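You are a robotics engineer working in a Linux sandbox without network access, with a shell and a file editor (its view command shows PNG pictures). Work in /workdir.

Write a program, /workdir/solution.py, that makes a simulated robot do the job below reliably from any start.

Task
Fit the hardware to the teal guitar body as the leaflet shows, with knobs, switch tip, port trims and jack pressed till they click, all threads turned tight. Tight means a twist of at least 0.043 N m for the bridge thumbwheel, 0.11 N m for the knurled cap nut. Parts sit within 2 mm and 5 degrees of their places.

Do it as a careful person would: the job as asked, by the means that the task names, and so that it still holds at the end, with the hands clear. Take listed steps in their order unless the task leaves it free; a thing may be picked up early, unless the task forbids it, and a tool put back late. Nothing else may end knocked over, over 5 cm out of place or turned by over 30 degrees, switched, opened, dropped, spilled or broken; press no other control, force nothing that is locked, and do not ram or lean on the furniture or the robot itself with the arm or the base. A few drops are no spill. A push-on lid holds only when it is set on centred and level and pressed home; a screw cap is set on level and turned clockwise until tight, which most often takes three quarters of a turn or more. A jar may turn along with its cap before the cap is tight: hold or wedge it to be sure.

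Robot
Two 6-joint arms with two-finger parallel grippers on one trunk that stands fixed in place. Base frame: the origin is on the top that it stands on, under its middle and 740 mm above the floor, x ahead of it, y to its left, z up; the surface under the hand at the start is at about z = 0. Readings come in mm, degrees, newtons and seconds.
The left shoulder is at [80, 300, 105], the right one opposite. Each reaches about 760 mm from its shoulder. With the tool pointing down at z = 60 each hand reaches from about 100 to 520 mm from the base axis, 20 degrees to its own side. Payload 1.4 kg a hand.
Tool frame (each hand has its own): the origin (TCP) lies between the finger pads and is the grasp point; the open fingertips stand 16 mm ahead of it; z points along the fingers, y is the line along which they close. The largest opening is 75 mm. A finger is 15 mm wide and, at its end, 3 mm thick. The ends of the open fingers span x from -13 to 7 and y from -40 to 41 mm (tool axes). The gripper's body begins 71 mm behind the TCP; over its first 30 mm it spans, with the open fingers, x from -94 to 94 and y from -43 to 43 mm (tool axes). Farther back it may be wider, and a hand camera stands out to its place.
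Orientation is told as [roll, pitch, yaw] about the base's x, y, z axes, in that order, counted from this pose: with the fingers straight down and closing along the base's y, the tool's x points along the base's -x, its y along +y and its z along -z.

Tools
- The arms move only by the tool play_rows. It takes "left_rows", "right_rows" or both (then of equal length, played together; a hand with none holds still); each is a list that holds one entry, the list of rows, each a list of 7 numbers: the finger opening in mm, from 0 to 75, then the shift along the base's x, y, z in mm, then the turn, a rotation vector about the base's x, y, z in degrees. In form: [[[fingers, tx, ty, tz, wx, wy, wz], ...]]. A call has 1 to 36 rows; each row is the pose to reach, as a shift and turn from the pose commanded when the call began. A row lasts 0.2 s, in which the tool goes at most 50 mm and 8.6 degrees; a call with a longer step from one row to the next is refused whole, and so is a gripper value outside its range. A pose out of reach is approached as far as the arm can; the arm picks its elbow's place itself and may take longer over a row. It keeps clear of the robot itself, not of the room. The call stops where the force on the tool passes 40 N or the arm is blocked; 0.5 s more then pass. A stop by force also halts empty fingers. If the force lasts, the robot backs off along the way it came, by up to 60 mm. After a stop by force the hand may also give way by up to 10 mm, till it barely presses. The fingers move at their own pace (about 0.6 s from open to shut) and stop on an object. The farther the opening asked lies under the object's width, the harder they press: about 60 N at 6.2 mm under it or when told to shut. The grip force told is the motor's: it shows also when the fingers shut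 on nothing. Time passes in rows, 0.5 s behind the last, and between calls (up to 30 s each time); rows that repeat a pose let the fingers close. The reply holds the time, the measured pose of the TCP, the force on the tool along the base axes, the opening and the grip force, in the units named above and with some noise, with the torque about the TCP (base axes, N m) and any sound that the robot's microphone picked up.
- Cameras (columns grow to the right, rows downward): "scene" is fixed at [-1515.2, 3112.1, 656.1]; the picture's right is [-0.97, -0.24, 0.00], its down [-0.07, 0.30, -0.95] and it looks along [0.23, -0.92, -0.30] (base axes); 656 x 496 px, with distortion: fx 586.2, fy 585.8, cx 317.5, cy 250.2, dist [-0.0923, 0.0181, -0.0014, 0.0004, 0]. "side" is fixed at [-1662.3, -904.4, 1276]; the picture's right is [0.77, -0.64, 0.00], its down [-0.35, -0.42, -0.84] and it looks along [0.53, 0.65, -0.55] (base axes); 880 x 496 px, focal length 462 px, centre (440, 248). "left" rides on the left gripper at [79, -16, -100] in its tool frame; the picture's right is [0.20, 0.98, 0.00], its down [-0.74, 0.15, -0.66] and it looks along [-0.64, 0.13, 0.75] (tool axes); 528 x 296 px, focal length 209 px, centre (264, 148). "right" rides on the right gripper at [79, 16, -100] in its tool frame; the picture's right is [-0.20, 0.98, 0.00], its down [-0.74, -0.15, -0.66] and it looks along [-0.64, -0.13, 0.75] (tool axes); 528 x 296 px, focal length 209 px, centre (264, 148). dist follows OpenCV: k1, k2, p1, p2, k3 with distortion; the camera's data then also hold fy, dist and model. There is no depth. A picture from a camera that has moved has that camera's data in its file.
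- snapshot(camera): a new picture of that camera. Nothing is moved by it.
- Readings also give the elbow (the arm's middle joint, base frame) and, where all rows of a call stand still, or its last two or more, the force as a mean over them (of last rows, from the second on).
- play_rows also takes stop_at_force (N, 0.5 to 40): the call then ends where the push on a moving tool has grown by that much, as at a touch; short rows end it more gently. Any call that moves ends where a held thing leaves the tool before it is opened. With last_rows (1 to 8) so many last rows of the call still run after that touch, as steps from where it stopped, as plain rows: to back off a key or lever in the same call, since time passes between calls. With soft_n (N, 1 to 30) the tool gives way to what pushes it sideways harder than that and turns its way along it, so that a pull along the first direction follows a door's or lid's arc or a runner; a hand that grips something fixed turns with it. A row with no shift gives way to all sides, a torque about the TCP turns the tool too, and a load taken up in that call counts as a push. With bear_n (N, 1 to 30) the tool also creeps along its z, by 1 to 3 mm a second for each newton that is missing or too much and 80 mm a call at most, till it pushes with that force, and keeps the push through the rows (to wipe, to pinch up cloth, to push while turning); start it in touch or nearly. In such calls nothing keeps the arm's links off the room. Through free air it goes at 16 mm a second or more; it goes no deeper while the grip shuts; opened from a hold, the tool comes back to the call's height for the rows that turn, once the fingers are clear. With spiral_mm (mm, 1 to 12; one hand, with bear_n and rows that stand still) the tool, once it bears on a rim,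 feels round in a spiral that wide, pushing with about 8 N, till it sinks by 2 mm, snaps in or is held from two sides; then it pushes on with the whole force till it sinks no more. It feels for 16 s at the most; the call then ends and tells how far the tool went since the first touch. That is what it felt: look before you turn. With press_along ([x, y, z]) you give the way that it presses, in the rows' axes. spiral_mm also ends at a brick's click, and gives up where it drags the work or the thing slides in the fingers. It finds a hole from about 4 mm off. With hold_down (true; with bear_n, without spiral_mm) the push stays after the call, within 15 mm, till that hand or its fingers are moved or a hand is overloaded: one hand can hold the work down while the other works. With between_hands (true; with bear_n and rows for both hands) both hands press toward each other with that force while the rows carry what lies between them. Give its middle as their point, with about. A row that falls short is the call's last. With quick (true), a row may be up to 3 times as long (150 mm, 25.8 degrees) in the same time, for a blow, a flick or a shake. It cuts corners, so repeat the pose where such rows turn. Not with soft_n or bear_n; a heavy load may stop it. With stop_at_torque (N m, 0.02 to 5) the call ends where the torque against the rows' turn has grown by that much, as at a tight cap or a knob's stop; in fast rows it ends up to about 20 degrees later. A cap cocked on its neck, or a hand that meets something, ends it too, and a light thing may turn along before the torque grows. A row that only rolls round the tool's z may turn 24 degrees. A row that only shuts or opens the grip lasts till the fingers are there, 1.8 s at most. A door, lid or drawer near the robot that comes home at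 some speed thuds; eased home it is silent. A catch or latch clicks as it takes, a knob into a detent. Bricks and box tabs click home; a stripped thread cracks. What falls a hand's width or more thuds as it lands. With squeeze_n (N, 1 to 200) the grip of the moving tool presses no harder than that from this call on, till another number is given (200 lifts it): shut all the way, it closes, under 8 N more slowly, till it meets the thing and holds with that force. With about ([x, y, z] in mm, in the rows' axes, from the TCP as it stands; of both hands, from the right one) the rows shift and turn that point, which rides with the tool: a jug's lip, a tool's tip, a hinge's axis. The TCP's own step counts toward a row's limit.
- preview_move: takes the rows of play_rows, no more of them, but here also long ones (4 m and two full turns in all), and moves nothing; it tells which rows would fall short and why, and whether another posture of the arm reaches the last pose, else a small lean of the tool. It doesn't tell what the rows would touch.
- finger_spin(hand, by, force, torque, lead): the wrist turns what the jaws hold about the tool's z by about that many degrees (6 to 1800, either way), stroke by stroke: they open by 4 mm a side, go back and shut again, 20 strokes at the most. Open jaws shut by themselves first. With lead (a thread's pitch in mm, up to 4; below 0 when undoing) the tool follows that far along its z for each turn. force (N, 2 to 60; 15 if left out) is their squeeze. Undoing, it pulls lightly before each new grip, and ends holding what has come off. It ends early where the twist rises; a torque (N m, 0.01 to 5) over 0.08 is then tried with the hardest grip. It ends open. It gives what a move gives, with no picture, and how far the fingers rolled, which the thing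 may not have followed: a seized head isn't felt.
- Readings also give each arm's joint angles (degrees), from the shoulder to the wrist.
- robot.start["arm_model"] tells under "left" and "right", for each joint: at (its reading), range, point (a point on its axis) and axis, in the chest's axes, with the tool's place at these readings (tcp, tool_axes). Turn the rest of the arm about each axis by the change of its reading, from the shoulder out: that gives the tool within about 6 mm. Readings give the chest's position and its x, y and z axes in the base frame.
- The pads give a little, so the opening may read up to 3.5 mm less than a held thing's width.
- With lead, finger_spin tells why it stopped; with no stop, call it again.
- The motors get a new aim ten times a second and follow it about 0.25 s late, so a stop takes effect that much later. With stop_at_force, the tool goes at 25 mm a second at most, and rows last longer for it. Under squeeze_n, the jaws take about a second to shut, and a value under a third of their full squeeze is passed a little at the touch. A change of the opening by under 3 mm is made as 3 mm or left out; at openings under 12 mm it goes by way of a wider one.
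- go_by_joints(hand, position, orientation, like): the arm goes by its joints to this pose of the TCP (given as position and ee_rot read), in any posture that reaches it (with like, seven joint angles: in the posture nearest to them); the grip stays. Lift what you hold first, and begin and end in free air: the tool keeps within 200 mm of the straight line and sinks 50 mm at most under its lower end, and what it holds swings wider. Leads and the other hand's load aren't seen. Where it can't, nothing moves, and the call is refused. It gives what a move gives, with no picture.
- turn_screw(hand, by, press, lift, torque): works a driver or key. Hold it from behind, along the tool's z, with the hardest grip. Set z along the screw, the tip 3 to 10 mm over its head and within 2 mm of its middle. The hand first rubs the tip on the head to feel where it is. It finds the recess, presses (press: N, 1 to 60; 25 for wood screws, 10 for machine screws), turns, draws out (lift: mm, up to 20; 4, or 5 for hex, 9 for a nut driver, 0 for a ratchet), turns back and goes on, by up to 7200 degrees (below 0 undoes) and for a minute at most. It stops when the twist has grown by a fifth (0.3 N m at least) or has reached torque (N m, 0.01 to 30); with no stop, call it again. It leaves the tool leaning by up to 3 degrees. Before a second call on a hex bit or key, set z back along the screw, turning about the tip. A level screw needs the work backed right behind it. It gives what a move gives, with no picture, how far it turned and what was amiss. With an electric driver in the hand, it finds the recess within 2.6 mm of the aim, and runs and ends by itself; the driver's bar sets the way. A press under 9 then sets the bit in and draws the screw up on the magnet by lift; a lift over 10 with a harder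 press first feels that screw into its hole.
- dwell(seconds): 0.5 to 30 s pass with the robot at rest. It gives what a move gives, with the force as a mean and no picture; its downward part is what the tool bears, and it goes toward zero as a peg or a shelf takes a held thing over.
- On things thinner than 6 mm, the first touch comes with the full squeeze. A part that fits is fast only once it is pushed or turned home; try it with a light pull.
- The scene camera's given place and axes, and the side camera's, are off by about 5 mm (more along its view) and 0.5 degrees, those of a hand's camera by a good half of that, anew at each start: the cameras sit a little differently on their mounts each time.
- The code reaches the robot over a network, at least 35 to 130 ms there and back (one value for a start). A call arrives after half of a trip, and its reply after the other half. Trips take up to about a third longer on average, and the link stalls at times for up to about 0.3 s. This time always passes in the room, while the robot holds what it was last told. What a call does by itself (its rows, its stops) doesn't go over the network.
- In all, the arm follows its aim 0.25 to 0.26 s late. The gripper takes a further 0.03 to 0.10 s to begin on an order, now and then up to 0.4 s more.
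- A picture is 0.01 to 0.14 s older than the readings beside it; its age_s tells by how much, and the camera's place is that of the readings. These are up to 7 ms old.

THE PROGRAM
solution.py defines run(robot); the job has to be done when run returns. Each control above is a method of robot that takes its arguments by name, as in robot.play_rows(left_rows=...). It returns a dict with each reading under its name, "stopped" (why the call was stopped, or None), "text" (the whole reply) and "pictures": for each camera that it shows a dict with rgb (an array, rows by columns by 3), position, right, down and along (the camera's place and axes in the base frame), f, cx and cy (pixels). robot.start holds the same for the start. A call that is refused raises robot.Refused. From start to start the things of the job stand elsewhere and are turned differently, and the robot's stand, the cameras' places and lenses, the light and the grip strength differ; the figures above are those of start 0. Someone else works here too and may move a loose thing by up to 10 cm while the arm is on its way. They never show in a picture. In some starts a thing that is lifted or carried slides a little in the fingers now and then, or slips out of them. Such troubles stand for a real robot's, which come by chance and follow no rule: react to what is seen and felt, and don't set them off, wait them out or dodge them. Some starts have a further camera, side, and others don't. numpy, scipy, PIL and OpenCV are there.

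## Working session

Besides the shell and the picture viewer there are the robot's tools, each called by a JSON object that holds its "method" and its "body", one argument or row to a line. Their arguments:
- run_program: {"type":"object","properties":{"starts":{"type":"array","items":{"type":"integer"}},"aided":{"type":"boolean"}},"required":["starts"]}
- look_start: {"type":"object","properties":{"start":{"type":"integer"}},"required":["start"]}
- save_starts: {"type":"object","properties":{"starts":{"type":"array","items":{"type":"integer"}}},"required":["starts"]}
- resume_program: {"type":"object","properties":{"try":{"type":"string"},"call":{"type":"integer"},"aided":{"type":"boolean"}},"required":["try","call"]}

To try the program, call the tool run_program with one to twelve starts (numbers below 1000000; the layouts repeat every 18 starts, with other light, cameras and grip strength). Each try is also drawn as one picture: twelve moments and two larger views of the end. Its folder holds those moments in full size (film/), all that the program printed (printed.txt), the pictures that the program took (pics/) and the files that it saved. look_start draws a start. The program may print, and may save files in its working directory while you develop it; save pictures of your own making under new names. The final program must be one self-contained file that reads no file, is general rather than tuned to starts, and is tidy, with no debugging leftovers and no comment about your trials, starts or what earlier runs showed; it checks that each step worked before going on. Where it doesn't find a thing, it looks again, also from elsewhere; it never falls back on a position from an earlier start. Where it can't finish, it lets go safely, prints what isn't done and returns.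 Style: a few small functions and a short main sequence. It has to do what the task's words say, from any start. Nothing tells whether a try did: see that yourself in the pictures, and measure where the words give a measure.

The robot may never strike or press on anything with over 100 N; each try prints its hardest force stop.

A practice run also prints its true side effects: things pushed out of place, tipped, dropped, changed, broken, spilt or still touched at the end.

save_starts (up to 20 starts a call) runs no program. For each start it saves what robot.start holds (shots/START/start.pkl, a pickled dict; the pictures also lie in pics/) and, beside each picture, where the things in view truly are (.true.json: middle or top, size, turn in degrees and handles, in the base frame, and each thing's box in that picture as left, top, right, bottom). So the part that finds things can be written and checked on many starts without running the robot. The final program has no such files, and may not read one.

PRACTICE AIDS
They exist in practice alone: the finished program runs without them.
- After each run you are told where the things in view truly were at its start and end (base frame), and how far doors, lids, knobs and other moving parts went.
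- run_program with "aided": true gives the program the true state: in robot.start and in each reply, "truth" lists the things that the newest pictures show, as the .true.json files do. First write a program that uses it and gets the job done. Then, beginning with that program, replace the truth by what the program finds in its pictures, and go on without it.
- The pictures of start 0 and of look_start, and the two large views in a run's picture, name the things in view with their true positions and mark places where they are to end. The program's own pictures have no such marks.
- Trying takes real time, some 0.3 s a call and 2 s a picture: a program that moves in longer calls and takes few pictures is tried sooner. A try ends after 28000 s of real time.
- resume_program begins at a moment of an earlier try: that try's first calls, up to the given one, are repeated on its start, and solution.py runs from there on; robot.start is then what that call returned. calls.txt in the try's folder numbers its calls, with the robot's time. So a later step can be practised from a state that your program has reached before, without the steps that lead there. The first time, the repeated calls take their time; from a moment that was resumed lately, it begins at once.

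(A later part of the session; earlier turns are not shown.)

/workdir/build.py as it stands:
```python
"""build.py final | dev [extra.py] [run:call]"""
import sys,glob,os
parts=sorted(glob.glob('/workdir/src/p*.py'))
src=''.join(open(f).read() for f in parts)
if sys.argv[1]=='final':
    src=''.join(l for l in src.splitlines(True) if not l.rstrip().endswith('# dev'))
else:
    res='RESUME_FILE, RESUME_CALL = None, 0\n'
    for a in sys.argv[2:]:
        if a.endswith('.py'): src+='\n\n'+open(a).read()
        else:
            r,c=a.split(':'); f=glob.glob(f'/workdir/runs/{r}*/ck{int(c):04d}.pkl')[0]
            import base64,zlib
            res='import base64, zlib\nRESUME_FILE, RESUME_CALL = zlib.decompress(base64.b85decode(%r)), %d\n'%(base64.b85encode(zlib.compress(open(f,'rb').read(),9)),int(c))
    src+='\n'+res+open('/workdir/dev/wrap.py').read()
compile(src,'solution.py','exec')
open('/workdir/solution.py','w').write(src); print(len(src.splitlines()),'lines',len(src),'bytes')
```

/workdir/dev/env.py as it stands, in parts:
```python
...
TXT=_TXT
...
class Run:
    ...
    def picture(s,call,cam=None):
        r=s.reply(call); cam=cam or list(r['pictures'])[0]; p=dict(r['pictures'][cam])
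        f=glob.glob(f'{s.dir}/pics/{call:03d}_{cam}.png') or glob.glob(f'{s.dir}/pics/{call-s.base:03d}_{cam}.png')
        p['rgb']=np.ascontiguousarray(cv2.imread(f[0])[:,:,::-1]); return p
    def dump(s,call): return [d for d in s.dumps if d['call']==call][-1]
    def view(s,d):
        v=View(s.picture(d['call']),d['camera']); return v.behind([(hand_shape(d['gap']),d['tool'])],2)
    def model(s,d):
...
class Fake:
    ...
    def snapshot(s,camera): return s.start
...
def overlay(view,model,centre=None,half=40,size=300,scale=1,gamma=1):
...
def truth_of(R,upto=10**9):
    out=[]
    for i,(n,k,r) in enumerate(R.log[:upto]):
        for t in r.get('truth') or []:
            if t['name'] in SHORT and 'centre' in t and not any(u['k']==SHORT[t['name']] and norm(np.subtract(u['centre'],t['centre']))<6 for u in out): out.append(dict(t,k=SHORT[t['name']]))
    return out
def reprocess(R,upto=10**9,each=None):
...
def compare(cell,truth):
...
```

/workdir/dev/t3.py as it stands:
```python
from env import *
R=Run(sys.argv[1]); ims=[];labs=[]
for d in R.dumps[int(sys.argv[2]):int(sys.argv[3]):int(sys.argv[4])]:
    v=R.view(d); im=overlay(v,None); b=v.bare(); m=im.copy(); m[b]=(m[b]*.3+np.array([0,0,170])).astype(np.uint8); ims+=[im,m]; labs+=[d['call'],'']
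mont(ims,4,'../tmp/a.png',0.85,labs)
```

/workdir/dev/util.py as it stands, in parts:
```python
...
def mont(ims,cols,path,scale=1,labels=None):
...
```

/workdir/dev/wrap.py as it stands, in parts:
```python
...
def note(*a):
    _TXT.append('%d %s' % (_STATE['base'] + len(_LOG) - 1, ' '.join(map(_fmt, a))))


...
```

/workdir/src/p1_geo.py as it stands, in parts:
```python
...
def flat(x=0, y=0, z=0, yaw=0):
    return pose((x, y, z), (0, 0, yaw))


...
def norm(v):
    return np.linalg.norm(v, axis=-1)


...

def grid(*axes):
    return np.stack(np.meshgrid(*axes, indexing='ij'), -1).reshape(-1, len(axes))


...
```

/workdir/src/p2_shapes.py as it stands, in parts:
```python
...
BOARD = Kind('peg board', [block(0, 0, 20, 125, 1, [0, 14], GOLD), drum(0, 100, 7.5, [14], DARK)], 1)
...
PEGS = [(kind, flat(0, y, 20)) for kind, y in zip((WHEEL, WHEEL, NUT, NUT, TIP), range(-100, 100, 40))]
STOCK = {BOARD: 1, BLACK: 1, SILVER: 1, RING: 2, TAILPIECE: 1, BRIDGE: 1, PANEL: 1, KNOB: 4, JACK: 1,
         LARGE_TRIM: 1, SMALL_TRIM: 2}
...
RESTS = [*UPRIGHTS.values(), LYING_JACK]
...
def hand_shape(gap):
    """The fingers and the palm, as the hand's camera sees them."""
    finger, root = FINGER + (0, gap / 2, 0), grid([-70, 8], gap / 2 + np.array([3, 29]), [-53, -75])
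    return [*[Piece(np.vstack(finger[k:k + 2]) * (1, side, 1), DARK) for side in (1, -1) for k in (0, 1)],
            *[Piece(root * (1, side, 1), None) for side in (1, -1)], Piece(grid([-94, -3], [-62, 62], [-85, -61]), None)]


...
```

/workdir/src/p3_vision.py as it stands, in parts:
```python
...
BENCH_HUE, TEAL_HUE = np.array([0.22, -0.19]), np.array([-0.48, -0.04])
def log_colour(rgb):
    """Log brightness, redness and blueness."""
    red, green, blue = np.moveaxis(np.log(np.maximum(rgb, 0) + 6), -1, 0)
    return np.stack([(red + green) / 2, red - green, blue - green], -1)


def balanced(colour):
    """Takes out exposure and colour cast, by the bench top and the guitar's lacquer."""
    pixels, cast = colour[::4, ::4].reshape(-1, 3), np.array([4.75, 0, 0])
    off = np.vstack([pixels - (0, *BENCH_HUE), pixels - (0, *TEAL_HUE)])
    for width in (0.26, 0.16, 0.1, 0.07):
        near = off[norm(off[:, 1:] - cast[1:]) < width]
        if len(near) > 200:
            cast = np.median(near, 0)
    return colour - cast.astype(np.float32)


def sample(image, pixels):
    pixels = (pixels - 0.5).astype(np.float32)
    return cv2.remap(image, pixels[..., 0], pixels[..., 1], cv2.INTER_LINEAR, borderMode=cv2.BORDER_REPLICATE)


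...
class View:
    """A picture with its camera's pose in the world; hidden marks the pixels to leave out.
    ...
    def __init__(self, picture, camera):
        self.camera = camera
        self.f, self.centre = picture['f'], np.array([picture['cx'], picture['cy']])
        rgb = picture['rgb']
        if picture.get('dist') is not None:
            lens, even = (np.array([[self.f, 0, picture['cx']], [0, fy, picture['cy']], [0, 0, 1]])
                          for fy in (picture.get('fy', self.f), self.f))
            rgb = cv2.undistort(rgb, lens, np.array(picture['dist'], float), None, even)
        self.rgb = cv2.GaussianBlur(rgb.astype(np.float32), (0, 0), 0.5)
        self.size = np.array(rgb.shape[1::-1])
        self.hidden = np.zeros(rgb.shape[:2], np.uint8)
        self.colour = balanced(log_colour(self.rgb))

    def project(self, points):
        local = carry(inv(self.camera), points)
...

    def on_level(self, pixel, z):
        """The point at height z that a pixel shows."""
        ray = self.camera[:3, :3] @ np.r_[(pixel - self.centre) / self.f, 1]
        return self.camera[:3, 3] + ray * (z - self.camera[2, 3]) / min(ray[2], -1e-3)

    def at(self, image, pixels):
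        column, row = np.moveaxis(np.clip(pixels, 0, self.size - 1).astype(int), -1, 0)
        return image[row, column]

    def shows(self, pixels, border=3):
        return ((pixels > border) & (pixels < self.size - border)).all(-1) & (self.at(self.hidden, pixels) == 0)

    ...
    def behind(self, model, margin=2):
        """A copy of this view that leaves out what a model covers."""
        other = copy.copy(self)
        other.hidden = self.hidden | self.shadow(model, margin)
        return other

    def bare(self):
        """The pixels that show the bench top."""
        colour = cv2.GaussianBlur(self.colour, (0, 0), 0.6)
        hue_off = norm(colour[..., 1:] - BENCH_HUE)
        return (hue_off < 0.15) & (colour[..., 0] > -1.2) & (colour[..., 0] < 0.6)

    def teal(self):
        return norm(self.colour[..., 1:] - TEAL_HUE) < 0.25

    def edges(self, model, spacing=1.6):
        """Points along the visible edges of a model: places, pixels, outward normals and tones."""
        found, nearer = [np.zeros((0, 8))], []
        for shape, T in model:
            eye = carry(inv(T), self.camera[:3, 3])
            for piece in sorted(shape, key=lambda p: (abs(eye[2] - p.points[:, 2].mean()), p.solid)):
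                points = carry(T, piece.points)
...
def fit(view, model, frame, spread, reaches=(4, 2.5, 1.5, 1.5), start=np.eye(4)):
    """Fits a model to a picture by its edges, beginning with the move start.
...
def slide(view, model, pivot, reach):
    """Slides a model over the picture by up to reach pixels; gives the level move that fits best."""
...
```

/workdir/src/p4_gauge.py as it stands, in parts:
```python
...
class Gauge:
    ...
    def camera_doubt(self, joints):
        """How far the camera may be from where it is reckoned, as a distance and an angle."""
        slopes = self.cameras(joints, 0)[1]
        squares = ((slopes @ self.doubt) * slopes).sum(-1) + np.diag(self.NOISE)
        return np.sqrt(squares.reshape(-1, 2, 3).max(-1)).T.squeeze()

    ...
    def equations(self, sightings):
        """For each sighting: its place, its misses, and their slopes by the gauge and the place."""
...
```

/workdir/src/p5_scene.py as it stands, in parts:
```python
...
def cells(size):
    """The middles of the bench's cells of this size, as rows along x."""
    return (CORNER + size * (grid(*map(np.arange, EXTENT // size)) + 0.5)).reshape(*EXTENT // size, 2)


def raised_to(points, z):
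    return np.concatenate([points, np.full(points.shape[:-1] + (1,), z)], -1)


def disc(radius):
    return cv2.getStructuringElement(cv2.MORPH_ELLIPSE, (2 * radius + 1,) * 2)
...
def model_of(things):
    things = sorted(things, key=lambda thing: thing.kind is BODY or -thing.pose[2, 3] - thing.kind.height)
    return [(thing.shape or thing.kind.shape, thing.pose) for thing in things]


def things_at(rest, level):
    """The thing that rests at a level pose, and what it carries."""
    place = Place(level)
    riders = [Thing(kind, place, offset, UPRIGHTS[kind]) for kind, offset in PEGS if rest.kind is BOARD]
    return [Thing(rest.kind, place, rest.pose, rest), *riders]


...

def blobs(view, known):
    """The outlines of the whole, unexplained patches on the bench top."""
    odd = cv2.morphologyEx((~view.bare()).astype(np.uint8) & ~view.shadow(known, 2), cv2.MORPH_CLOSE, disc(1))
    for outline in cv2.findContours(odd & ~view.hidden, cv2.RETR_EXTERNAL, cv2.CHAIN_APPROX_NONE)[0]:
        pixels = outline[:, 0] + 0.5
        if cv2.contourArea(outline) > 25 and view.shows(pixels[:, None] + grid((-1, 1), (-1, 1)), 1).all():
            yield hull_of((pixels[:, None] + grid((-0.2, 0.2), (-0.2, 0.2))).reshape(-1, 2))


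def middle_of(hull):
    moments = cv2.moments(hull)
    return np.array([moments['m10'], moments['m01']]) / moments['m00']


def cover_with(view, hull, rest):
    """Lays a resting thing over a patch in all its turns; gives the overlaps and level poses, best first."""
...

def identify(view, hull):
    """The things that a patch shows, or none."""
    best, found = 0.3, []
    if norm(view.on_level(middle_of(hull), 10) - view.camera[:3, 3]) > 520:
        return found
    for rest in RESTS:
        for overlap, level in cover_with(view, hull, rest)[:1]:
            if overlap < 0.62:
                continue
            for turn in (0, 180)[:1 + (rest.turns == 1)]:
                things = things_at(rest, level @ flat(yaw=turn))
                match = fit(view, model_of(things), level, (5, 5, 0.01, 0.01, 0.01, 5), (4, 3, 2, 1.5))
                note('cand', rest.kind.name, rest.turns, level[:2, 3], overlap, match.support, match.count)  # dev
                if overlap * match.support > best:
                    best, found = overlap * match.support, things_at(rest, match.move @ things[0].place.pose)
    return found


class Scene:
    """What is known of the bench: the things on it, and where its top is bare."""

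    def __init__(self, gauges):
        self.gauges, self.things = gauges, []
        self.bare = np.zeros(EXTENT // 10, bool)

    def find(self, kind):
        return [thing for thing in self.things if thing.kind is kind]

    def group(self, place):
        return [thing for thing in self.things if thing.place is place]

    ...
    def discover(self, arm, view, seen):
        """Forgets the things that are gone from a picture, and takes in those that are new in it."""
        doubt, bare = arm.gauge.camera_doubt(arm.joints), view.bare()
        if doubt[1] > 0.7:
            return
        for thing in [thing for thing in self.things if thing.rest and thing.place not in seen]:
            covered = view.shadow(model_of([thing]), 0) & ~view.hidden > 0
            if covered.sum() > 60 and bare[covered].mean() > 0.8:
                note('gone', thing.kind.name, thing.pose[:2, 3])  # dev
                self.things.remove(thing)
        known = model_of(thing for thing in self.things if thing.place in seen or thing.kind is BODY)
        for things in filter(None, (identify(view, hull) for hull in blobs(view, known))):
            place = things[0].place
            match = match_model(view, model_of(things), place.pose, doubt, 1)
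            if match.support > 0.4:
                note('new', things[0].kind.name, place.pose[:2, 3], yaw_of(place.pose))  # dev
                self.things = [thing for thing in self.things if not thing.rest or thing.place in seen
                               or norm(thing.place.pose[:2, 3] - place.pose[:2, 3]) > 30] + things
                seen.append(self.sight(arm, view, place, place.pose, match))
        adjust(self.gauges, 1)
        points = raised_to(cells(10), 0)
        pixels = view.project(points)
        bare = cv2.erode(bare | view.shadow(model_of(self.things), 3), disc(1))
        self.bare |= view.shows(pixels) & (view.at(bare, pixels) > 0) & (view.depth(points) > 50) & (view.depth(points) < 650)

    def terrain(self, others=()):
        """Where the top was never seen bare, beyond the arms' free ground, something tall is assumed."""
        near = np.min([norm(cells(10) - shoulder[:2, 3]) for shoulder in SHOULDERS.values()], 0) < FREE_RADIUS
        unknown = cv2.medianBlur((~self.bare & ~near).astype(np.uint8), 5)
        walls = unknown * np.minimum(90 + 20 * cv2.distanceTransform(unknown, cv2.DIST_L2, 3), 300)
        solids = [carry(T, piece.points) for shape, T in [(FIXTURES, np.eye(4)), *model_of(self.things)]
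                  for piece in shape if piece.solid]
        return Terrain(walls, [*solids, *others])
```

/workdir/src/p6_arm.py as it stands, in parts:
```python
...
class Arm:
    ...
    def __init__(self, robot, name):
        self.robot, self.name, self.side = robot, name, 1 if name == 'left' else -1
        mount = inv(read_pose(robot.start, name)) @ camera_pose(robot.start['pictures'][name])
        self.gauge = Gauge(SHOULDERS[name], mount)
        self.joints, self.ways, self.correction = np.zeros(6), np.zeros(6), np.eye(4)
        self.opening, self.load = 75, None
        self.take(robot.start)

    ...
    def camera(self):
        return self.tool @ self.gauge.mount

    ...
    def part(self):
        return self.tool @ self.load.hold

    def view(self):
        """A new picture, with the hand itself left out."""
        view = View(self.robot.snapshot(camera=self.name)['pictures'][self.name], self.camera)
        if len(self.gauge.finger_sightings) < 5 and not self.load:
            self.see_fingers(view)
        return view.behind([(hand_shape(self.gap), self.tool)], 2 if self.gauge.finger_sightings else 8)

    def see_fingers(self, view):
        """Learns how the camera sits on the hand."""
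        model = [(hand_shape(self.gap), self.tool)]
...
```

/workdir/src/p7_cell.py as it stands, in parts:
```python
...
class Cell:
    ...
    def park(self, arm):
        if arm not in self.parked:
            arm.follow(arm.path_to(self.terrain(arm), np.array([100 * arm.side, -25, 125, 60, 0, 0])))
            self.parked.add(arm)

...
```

```bash
cd /workdir/dev && python3 - <<'EOF'
s=open('env.py').read()
s=s.replace("""        f=glob.glob(f'{s.dir}/pics/{call:03d}_{cam}.png') or glob.glob(f'{s.dir}/pics/{call-s.base:03d}_{cam}.png')
""","""        if not hasattr(s,'files'):
            fs=sorted(glob.glob(f'{s.dir}/pics/*_left.png')+glob.glob(f'{s.dir}/pics/*_right.png'),key=lambda f:int(os.path.basename(f).split('_')[0]))
            s.files=dict(zip([i+s.base for i,l in enumerate(s.log) if l[0]=='snapshot'][::-1],fs[::-1]))
        f=[s.files.get(call,f'{s.dir}/pics/000_{cam}.png')]
""")
open('env.py','w').write(s)
EOF
python3 t3.py 009_start7 20 42 2
```

```text
(no output)
```

View /workdir/tmp/a.png

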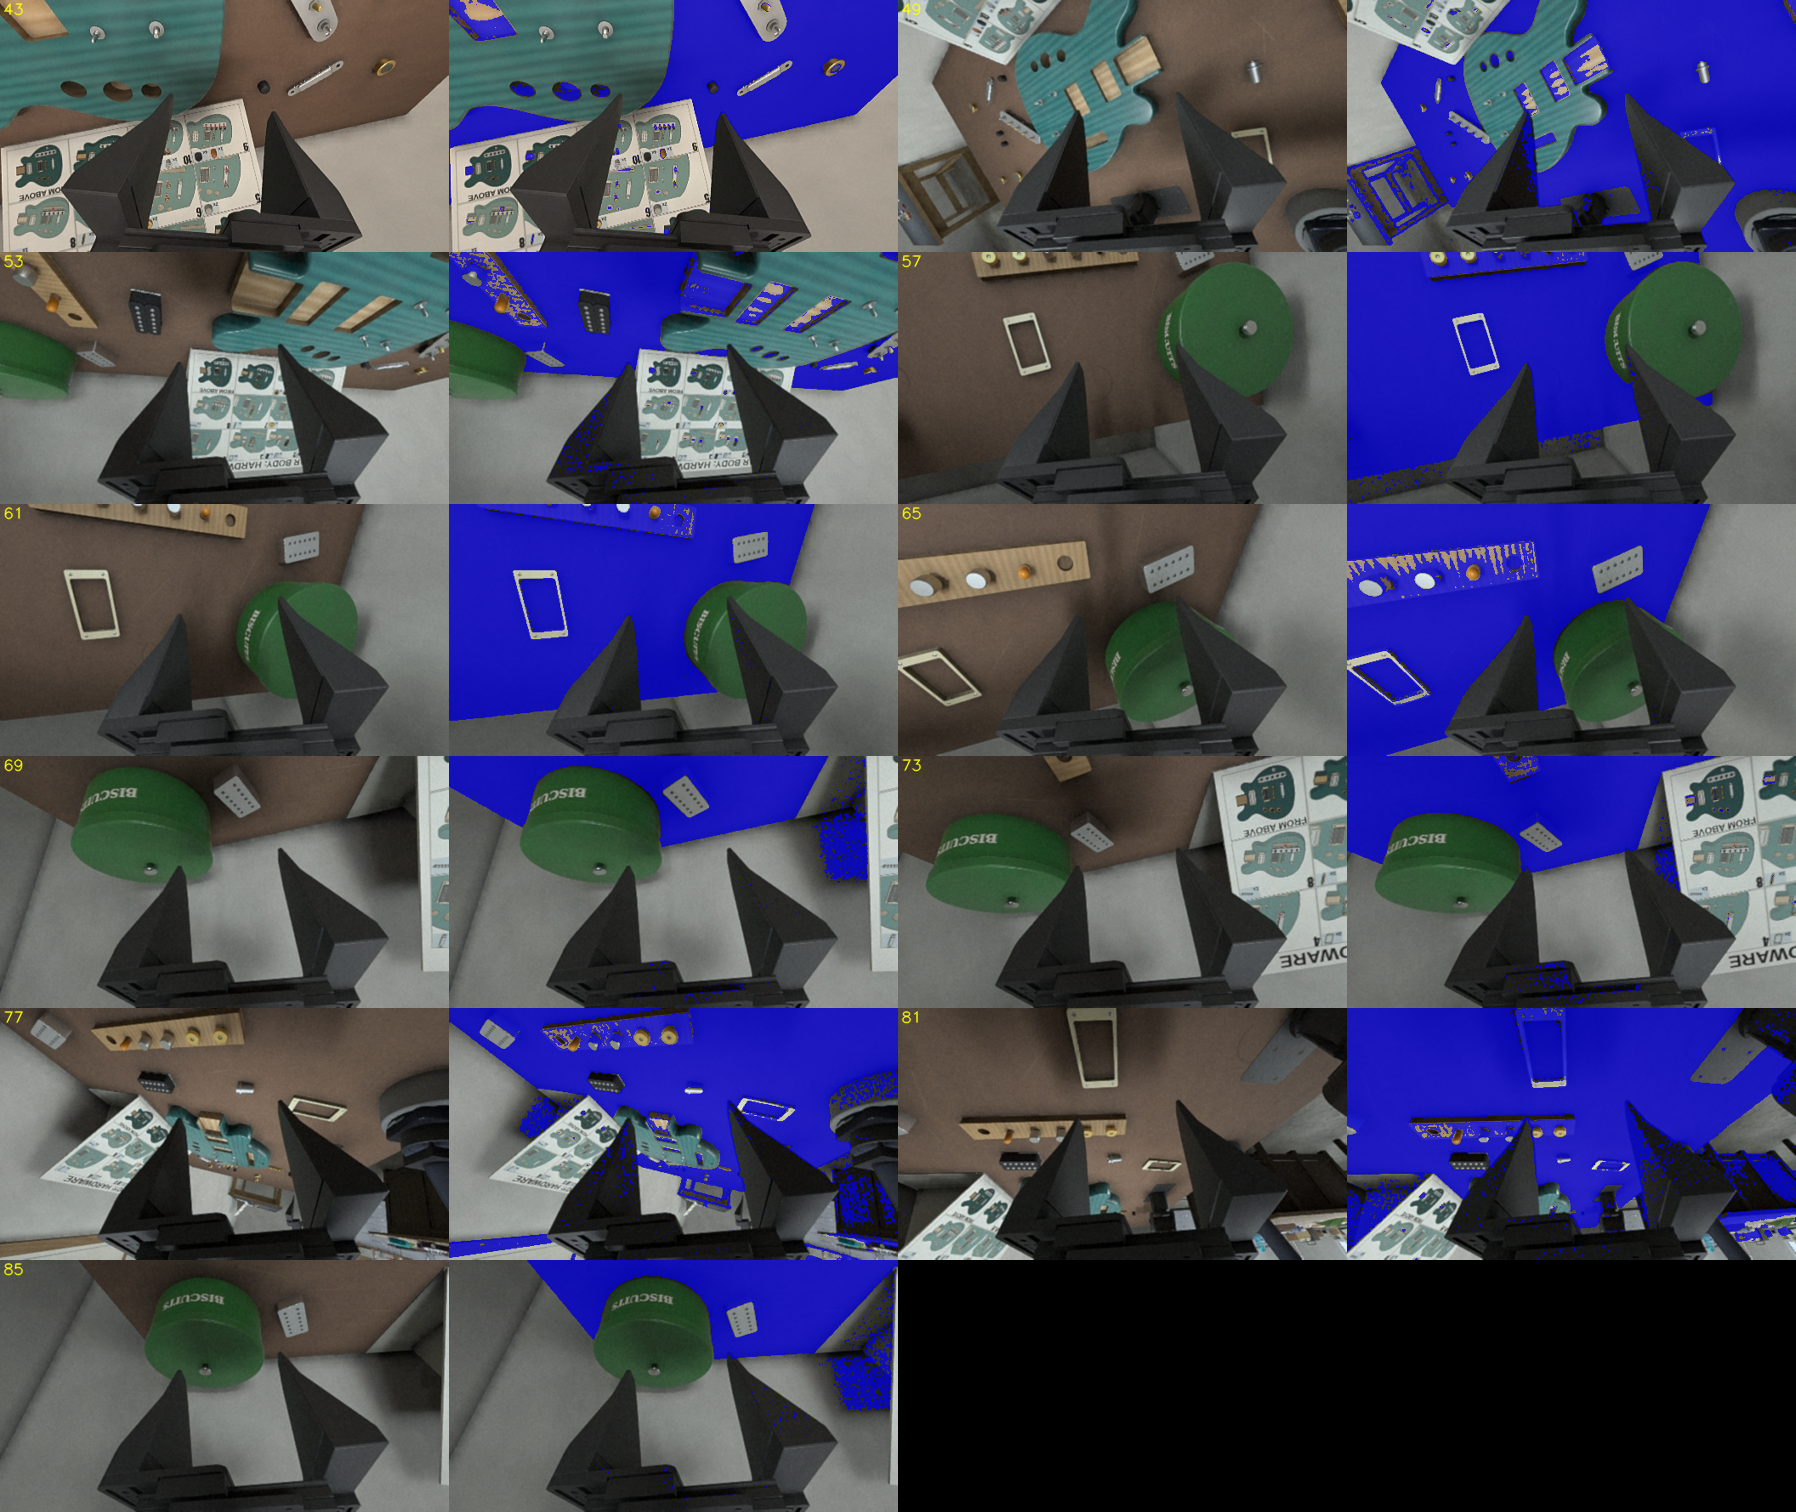

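```bash
cd /workdir/src && python3 - <<'EOF'
s=open('p3_vision.py').read()
a=s.index('    def bare(self)'); b=s.index('    def teal(self)')
s=s[:a]+'''    def bare(self):
        """The pixels that show the bench top: those that look like the bench around them."""
        colour = cv2.GaussianBlur(self.colour, (0, 0), 0.6)
        off = colour - np.float32((0, *BENCH_HUE))
        bare = (norm(off[..., 1:]) < 0.09) & (off[..., 0] < 0.3) & (off[..., 0] > -1) & (self.hidden == 0)
        for width in (61, 41, 25):
            weight = cv2.erode(bare.astype(np.float32), None)[..., None] + 1e-4
            around = cv2.blur(off * weight, (width, width)) / cv2.blur(weight, (width, width))[..., None]
            around *= cv2.blur(weight, (width, width))[..., None] > 0.02
            odd = off - around
            bare = ((norm(odd[..., 1:] * (1, 0.8)) < 0.075) & (odd[..., 0] < 0.2) & (odd[..., 0] > -0.4)
                    & (norm(off[..., 1:]) < 0.16) & (self.hidden == 0))
        return bare

'''+s[b:]
open('p3_vision.py','w').write(s)
EOF
cd ../dev; cat > t3.py <<'EOF'
from env import *
ims=[];labs=[]
for a in sys.argv[1:]:
  run,calls=a.split(':'); R=Run(run)
  for c in calls.split(','):
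    d=R.dump(int(c)); v=R.view(d); im=overlay(v,None); b=v.bare(); m=im.copy(); m[b]=(m[b]*.3+np.array([0,0,170])).astype(np.uint8); ims+=[m]; labs+=[d['call']]
mont(ims,3,'../tmp/a.png',1,labs)
EOF
python3 t3.py 009_start7:49,53,65,77,81,73,19,23,27 009_start2:13,15,19,30,32,36 
```

```text
(no output)
```

View /workdir/tmp/a.png

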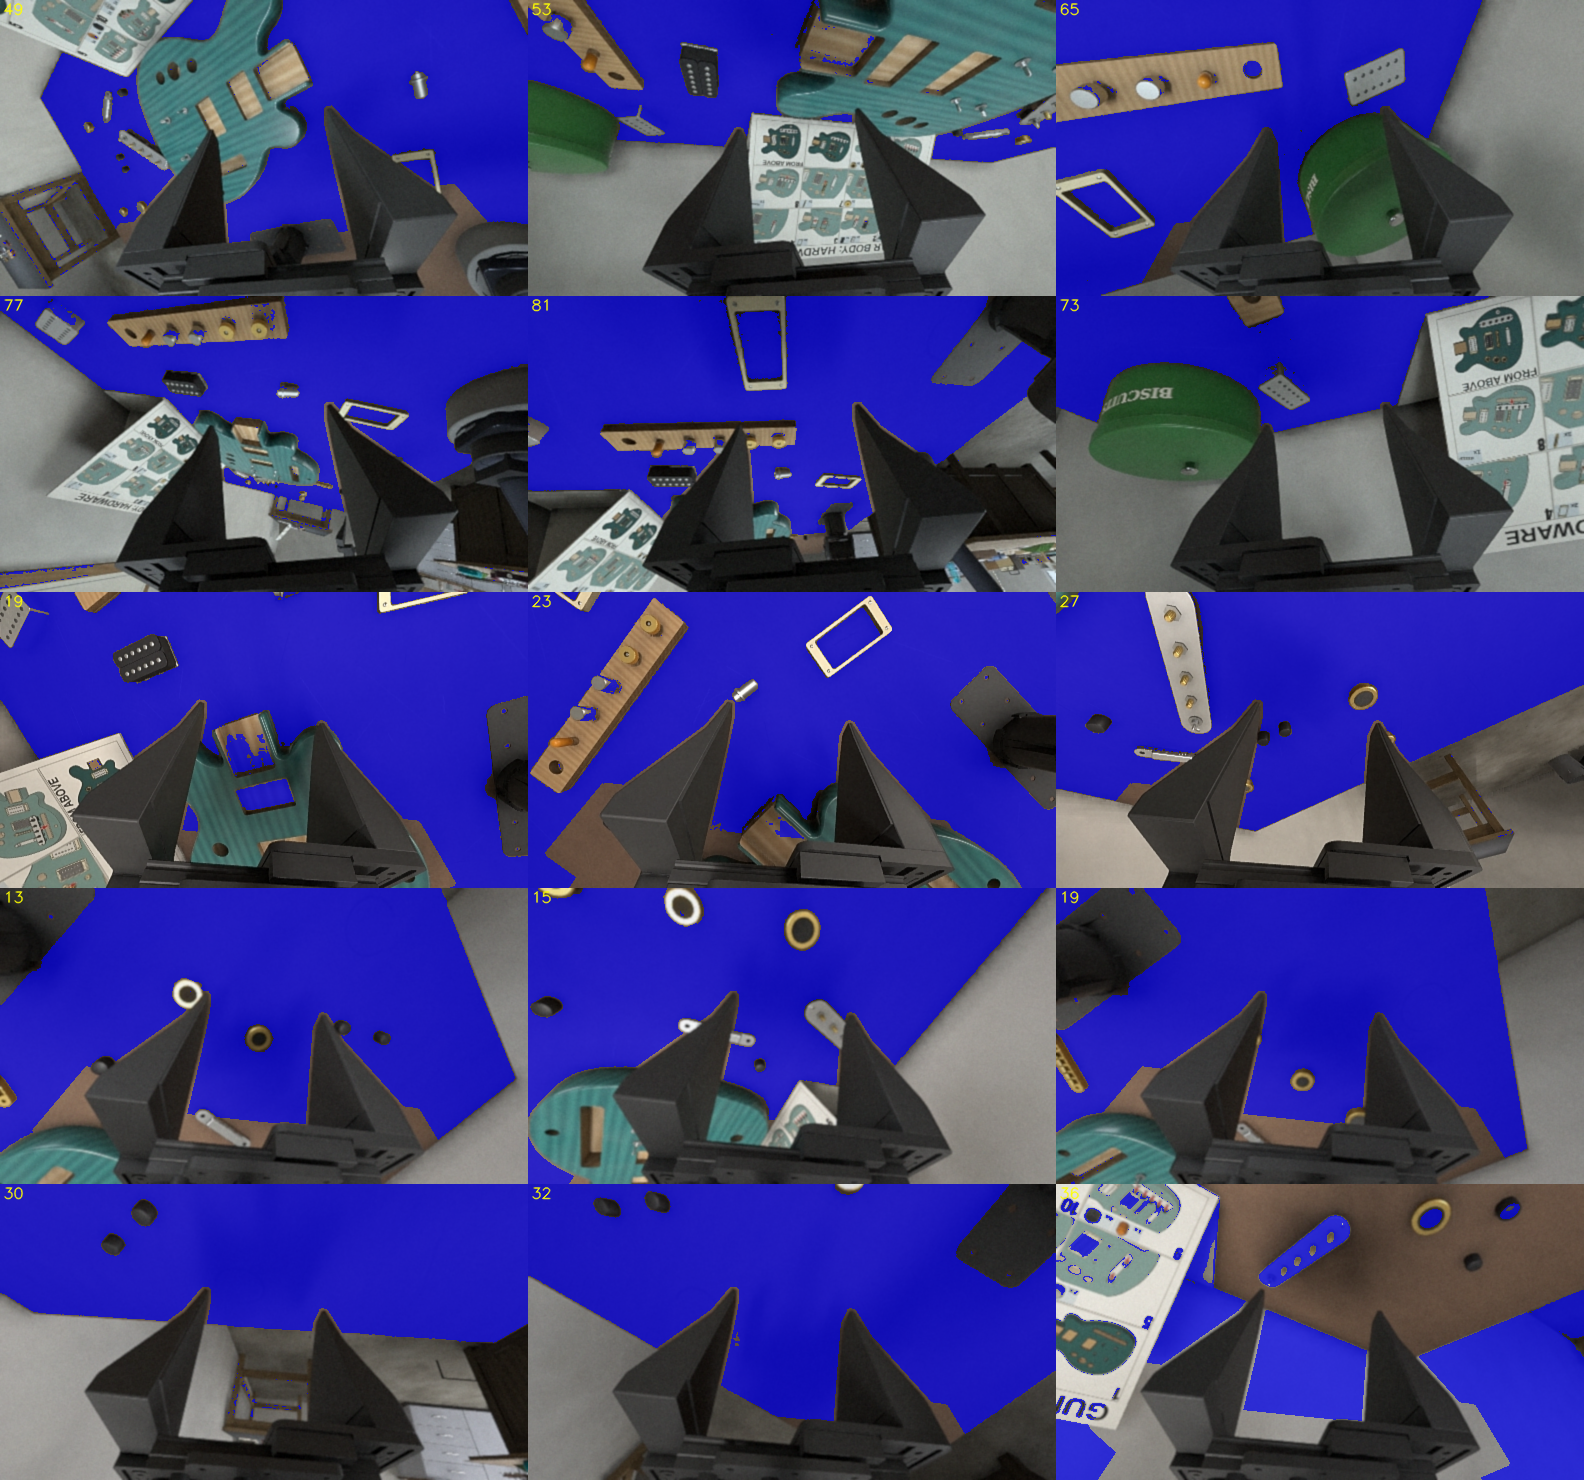

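```bash
cd /workdir/src && python3 - <<'EOF'
s=open('p3_vision.py').read()
a=s.index('def balanced(colour)'); b=s.index('def sample(')
s=s[:a]+s[b:]
s=s.replace('''        self.colour = balanced(log_colour(self.rgb))

''','''        self.colour = log_colour(self.rgb)

    def balance(self, cast):
        """Takes out exposure and colour cast, by the bench top and the guitar's lacquer; gives the cast."""
        pixels = grid(np.arange(4, self.size[0], 6), np.arange(4, self.size[1], 6))
        ground = self.on_level(pixels, 20)[:, :2]
        near = (norm(ground - self.camera[:2, 3]) < 400) & (ground[:, 0] > 0) & (ground[:, 0] < 580)
        colours = self.at(self.colour, pixels[near & self.shows(pixels)])
        off = np.vstack([colours - (0, *BENCH_HUE), colours - (0, *TEAL_HUE)])
        for width in (0.2, 0.14, 0.1, 0.07):
            alike = off[norm(off[:, 1:] - cast[1:]) < width]
            if len(alike) > 60:
                cast = np.median(alike, 0)
        self.colour = self.colour - np.float32(cast)
        return cast

''')
s=s.replace('''    def on_level(self, pixel, z):
        """The point at height z that a pixel shows."""
        ray = self.camera[:3, :3] @ np.r_[(pixel - self.centre) / self.f, 1]
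        return self.camera[:3, 3] + ray * (z - self.camera[2, 3]) / min(ray[2], -1e-3)
''','''    def on_level(self, pixels, z):
        """The points at height z that pixels show."""
        rays = raised_to((pixels - self.centre) / self.f, 1) @ self.camera[:3, :3].T
        return self.camera[:3, 3] + rays * (z - self.camera[2, 3]) / np.minimum(rays[..., 2:], -1e-3)
''')
open('p3_vision.py','w').write(s)
s=open('p5_scene.py').read()
r='''def raised_to(points, z):
    return np.concatenate([points, np.full(points.shape[:-1] + (1,), z)], -1)


'''
s=s.replace(r,'')
a=s.index('def identify(view, hull)'); b=s.index('class Scene')
s=s[:a]+'''def identify(view, hull, rests):
    """The things that a patch shows, or none."""
    best, found = 0.3, []
    if norm(view.on_level(middle_of(hull), 10) - view.camera[:3, 3]) > 520:
        return found
    for rest in rests:
        for overlap, level in cover_with(view, hull, rest)[:1]:
            for turn in (0, 180)[:(overlap > 0.5) * (1 + (rest.turns == 1))]:
                things = things_at(rest, level @ flat(yaw=turn))
                model = model_of(things)
                start = slide(view, model, level[:3, 3], 2 + int(np.sqrt(cv2.contourArea(hull)) * (1 - overlap)))
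                match = fit(view, model, level, (9, 9, 0.01, 0.01, 0.01, 6), (4, 3, 2, 1.5), start)
                note('cand', rest.kind.name, rest.turns, level[:2, 3], overlap, match.support, match.count)  # dev
                if overlap * match.support > best:
                    best, found = overlap * match.support, things_at(rest, match.move @ things[0].place.pose)
    return found


'''+s[b:]
s=s.replace('''        for things in filter(None, (identify(view, hull) for hull in blobs(view, known))):''','''        rests = [rest for rest in RESTS if rest.kind in STOCK or self.find(BOARD) and self.lacking(rest.kind)]
        for things in filter(None, (identify(view, hull, rests) for hull in blobs(bare, view, known))):''')
s=s.replace('''def blobs(view, known):''','''def blobs(bare, view, known):''').replace("(~view.bare()).astype","(~bare).astype")
s=s.replace('''    def group(self, place):''','''    def lacking(self, kind):
        return len(self.find(kind)) < STOCK.get(kind, sum(rider is kind for rider, _ in PEGS))

    def group(self, place):''')
s=s.replace('''    def terrain(self, others=()):''','''    def islands(self):
        """The patches that were never seen bare, short of those too large for a part."""
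        _, labels, sizes, _ = cv2.connectedComponentsWithStats(cv2.morphologyEx(
            (~self.bare).astype(np.uint8), cv2.MORPH_OPEN, np.ones((2, 2))), connectivity=4)
        return [cells(10)[labels == k] for k in range(1, len(sizes)) if max(sizes[k, 2:4]) < 34]

    def terrain(self, others=()):''')
open('p5_scene.py','w').write(s)
s=open('p1_geo.py').read()
s=s.replace('def grid(*axes):',r+'def grid(*axes):')
open('p1_geo.py','w').write(s)
s=open('p6_arm.py').read()
s=s.replace('''        view = View(self.robot.snapshot(camera=self.name)['pictures'][self.name], self.camera)
        if len(self.gauge.finger_sightings) < 5 and not self.load:
            self.see_fingers(view)
        return view.behind([(hand_shape(self.gap), self.tool)], 2 if self.gauge.finger_sightings else 8)
''','''        view = View(self.robot.snapshot(camera=self.name)['pictures'][self.name], self.camera)
        if len(self.gauge.finger_sightings) < 8 and not self.load:
            self.see_fingers(view)
        view = view.behind([(hand_shape(self.gap), self.tool)], 2 if self.gauge.finger_sightings else 8)
        self.cast = view.balance(self.cast)
        return view
''').replace("self.opening, self.load = 75, None","self.opening, self.load, self.cast = 75, None, np.array([4.75, 0, 0])")
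open('p6_arm.py','w').write(s)
s=open('p7_cell.py').read()
s=s.replace("np.array([100 * arm.side, -25, 125, 60, 0, 0])","np.array([100 * arm.side, 0, 90, 70, 0, 0])")
open('p7_cell.py','w').write(s)
EOF
cd ../dev; sed -i "s/v=View(s.picture(d\['call'\]),d\['camera'\]); return v.behind(\[(hand_shape(d\['gap'\]),d\['tool'\])\],2)/v=View(s.picture(d['call']),d['camera']).behind([(hand_shape(d['gap']),d['tool'])],2); v.balance(np.array([4.75,0,0])); return v/" env.py
cat > t4.py <<'EOF'
from env import *
for run in sys.argv[1:]:
    R=Run(run); t=time.time(); casts=[]
    c=reprocess(R,each=lambda i,c,a,v:casts.append((a.side,*a.cast))); print(run,'%.0f s'%(time.time()-t)); compare(c,truth_of(R)); casts=np.array(casts)
    for a in c.arms:
        E=a.gauge.equations(a.gauge.sightings); print('  ',a.name,len(E),'chi2 pct',np.percentile([m@m for _,m,_ in E] or [0],[50,75,90,100]),a.gauge.camera_doubt(a.joints),'base',a.gauge.state[6],'cast',casts[casts[:,0]==a.side,1:].mean(0),casts[casts[:,0]==a.side,1:].std(0))
    open(f'../tmp/{run}.txt','w').write('\n'.join(TXT))
EOF
python3 t4.py 009_start2 009_start7 009_start13 2>&1 | grep -v Warn
```

```text
  E=a.gauge.equations(a.gauge.sightings); print('  ',a.name,len(E),'chi2 pct',np.percentile([m@m for _,m,_ in E] or [0],[50,75,90,100]),a.gauge.camera_doubt(a.joints),'base',a.gauge.state[6],'cast',casts[casts[:,0]==a.side,1:].mean(0),casts[casts[:,0]==a.side,1:].std(0))
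  ret = um.true_divide(
  ret = _var(a, axis=axis, dtype=dtype, out=out, ddof=ddof,
  arrmean = um.true_divide(arrmean, div, out=arrmean,
  ret = um.true_divide(
009_start2 6 s
   missing [('silver pickup', [503.0, -266.0]), ('pickup ring', [152.0, -230.0]), ('pickup ring', [330.0, -474.0]), ('thumbwheel', [359.0, -374.0]), ('cap nut', [439.0, -368.0]), ('thumbwheel', [399.0, -371.0]), ('cap nut', [479.0, -365.0]), ('switch tip', [519.0, -362.0]), ('jack', [246.0, -416.0]), ('small port trim', [216.0, 387.0])]
   found 11 of 21 shift [ 3.58 -0.48] scale 0.9959 yaw -0.24 err med 0.7 max 8.9 black pickup
   left 55 chi2 pct [ 3.64  7.01  8.6  18.2 ] [0.51 0.14] base [-0.15 -0.64 -1.69  0.01 -0.51 -0.  ] cast [ 4.65 -0.01  0.01] [0.11 0.   0.  ]
   right 0 chi2 pct [0. 0. 0. 0.] [15.87  3.92] base [ 0.   0.   0.   0.  -0.4  0. ] cast [nan nan nan] [nan nan nan]
009_start7 12 s
   missing []
   found 22 of 22 shift [4.3  1.99] scale 0.9993 yaw 0.30 err med 0.7 max 2.6 small port trim
   left 79 chi2 pct [ 1.82  4.54  9.49 37.65] [0.69 0.16] base [10.09  1.82 -2.52  0.43 -0.8   0.03] cast [ 4.64  0.01 -0.01] [0.05 0.   0.  ]
   right 50 chi2 pct [ 4.58  8.96 24.65 46.39] [1.01 0.13] base [-7.06 -2.69  0.15  0.04 -1.04 -0.03] cast [ 4.45 -0.07  0.05] [0.12 0.   0.01]
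009_start13 11 s
   FALSE tailpiece [146.06  94.52]
   missing [('peg board', [373.0, -747.0]), ('thumbwheel', [282.0, -789.0]), ('cap nut', [355.0, -756.0]), ('thumbwheel', [319.0, -772.0]), ('cap nut', [391.0, -739.0]), ('switch tip', [428.0, -722.0]), ('bridge', [148.0, 90.0])]
   found 15 of 22 shift [ 2.51 -1.22] scale 0.9979 yaw -0.21 err med 0.7 max 2.3 knob
   left 53 chi2 pct [ 3.05  5.6  13.25 86.22] [1.05 0.17] base [ 8.95  3.22 -1.2   0.11 -0.85  0.03] cast [ 4.82  0.02 -0.01] [0.13 0.   0.  ]
   right 58 chi2 pct [ 2.67  4.51  8.33 32.86] [0.9 0.2] base [-4.87 -2.74 -1.8   0.22 -0.78  0.02] cast [4.67 0.01 0.03] [0.06 0.   0.  ]
```

```bash
cd /workdir && ls && wc -l src/*.py dev/*.py build.py
```

```text
build.py
dev
pics
runs
shots
solution.py
src
start0
tmp
   134 src/p1_geo.py
   163 src/p2_shapes.py
   237 src/p3_vision.py
   137 src/p4_gauge.py
   239 src/p5_scene.py
   172 src/p6_arm.py
   111 src/p7_cell.py
     6 src/p9_main.py
    88 dev/ba0.py
    49 dev/ba1.py
    42 dev/ba2.py
    34 dev/ba3.py
    19 dev/crops.py
    20 dev/e1.py
    39 dev/e2.py
    56 dev/e3.py
    27 dev/e4.py
    13 dev/e5.py
   102 dev/env.py
    54 dev/kin0.py
    38 dev/lab.py
    19 dev/layouts.py
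   127 dev/p1_geo.py
   225 dev/p2_vision.py
     8 dev/p3_shapes.py
    96 dev/p4_gauge.py
     2 dev/sfit.py
    49 dev/shapefit.py
     9 dev/t1.py
    20 dev/t2.py
     7 dev/t3.py
     7 dev/t4.py
    23 dev/t_ba.py
    29 dev/t_ba2.py
    22 dev/t_body.py
    30 dev/t_cal.py
     8 dev/t_cal2.py
    18 dev/t_fing.py
    24 dev/t_fing2.py
     5 dev/t_fingers.py
    16 dev/t_parts0.py
    28 dev/t_parts1.py
    14 dev/t_parts2.py
    12 dev/t_parts3.py
    10 dev/t_parts4.py
    30 dev/t_parts5.py
    25 dev/util.py
    99 dev/wrap.py
    17 build.py
  2759 total
```

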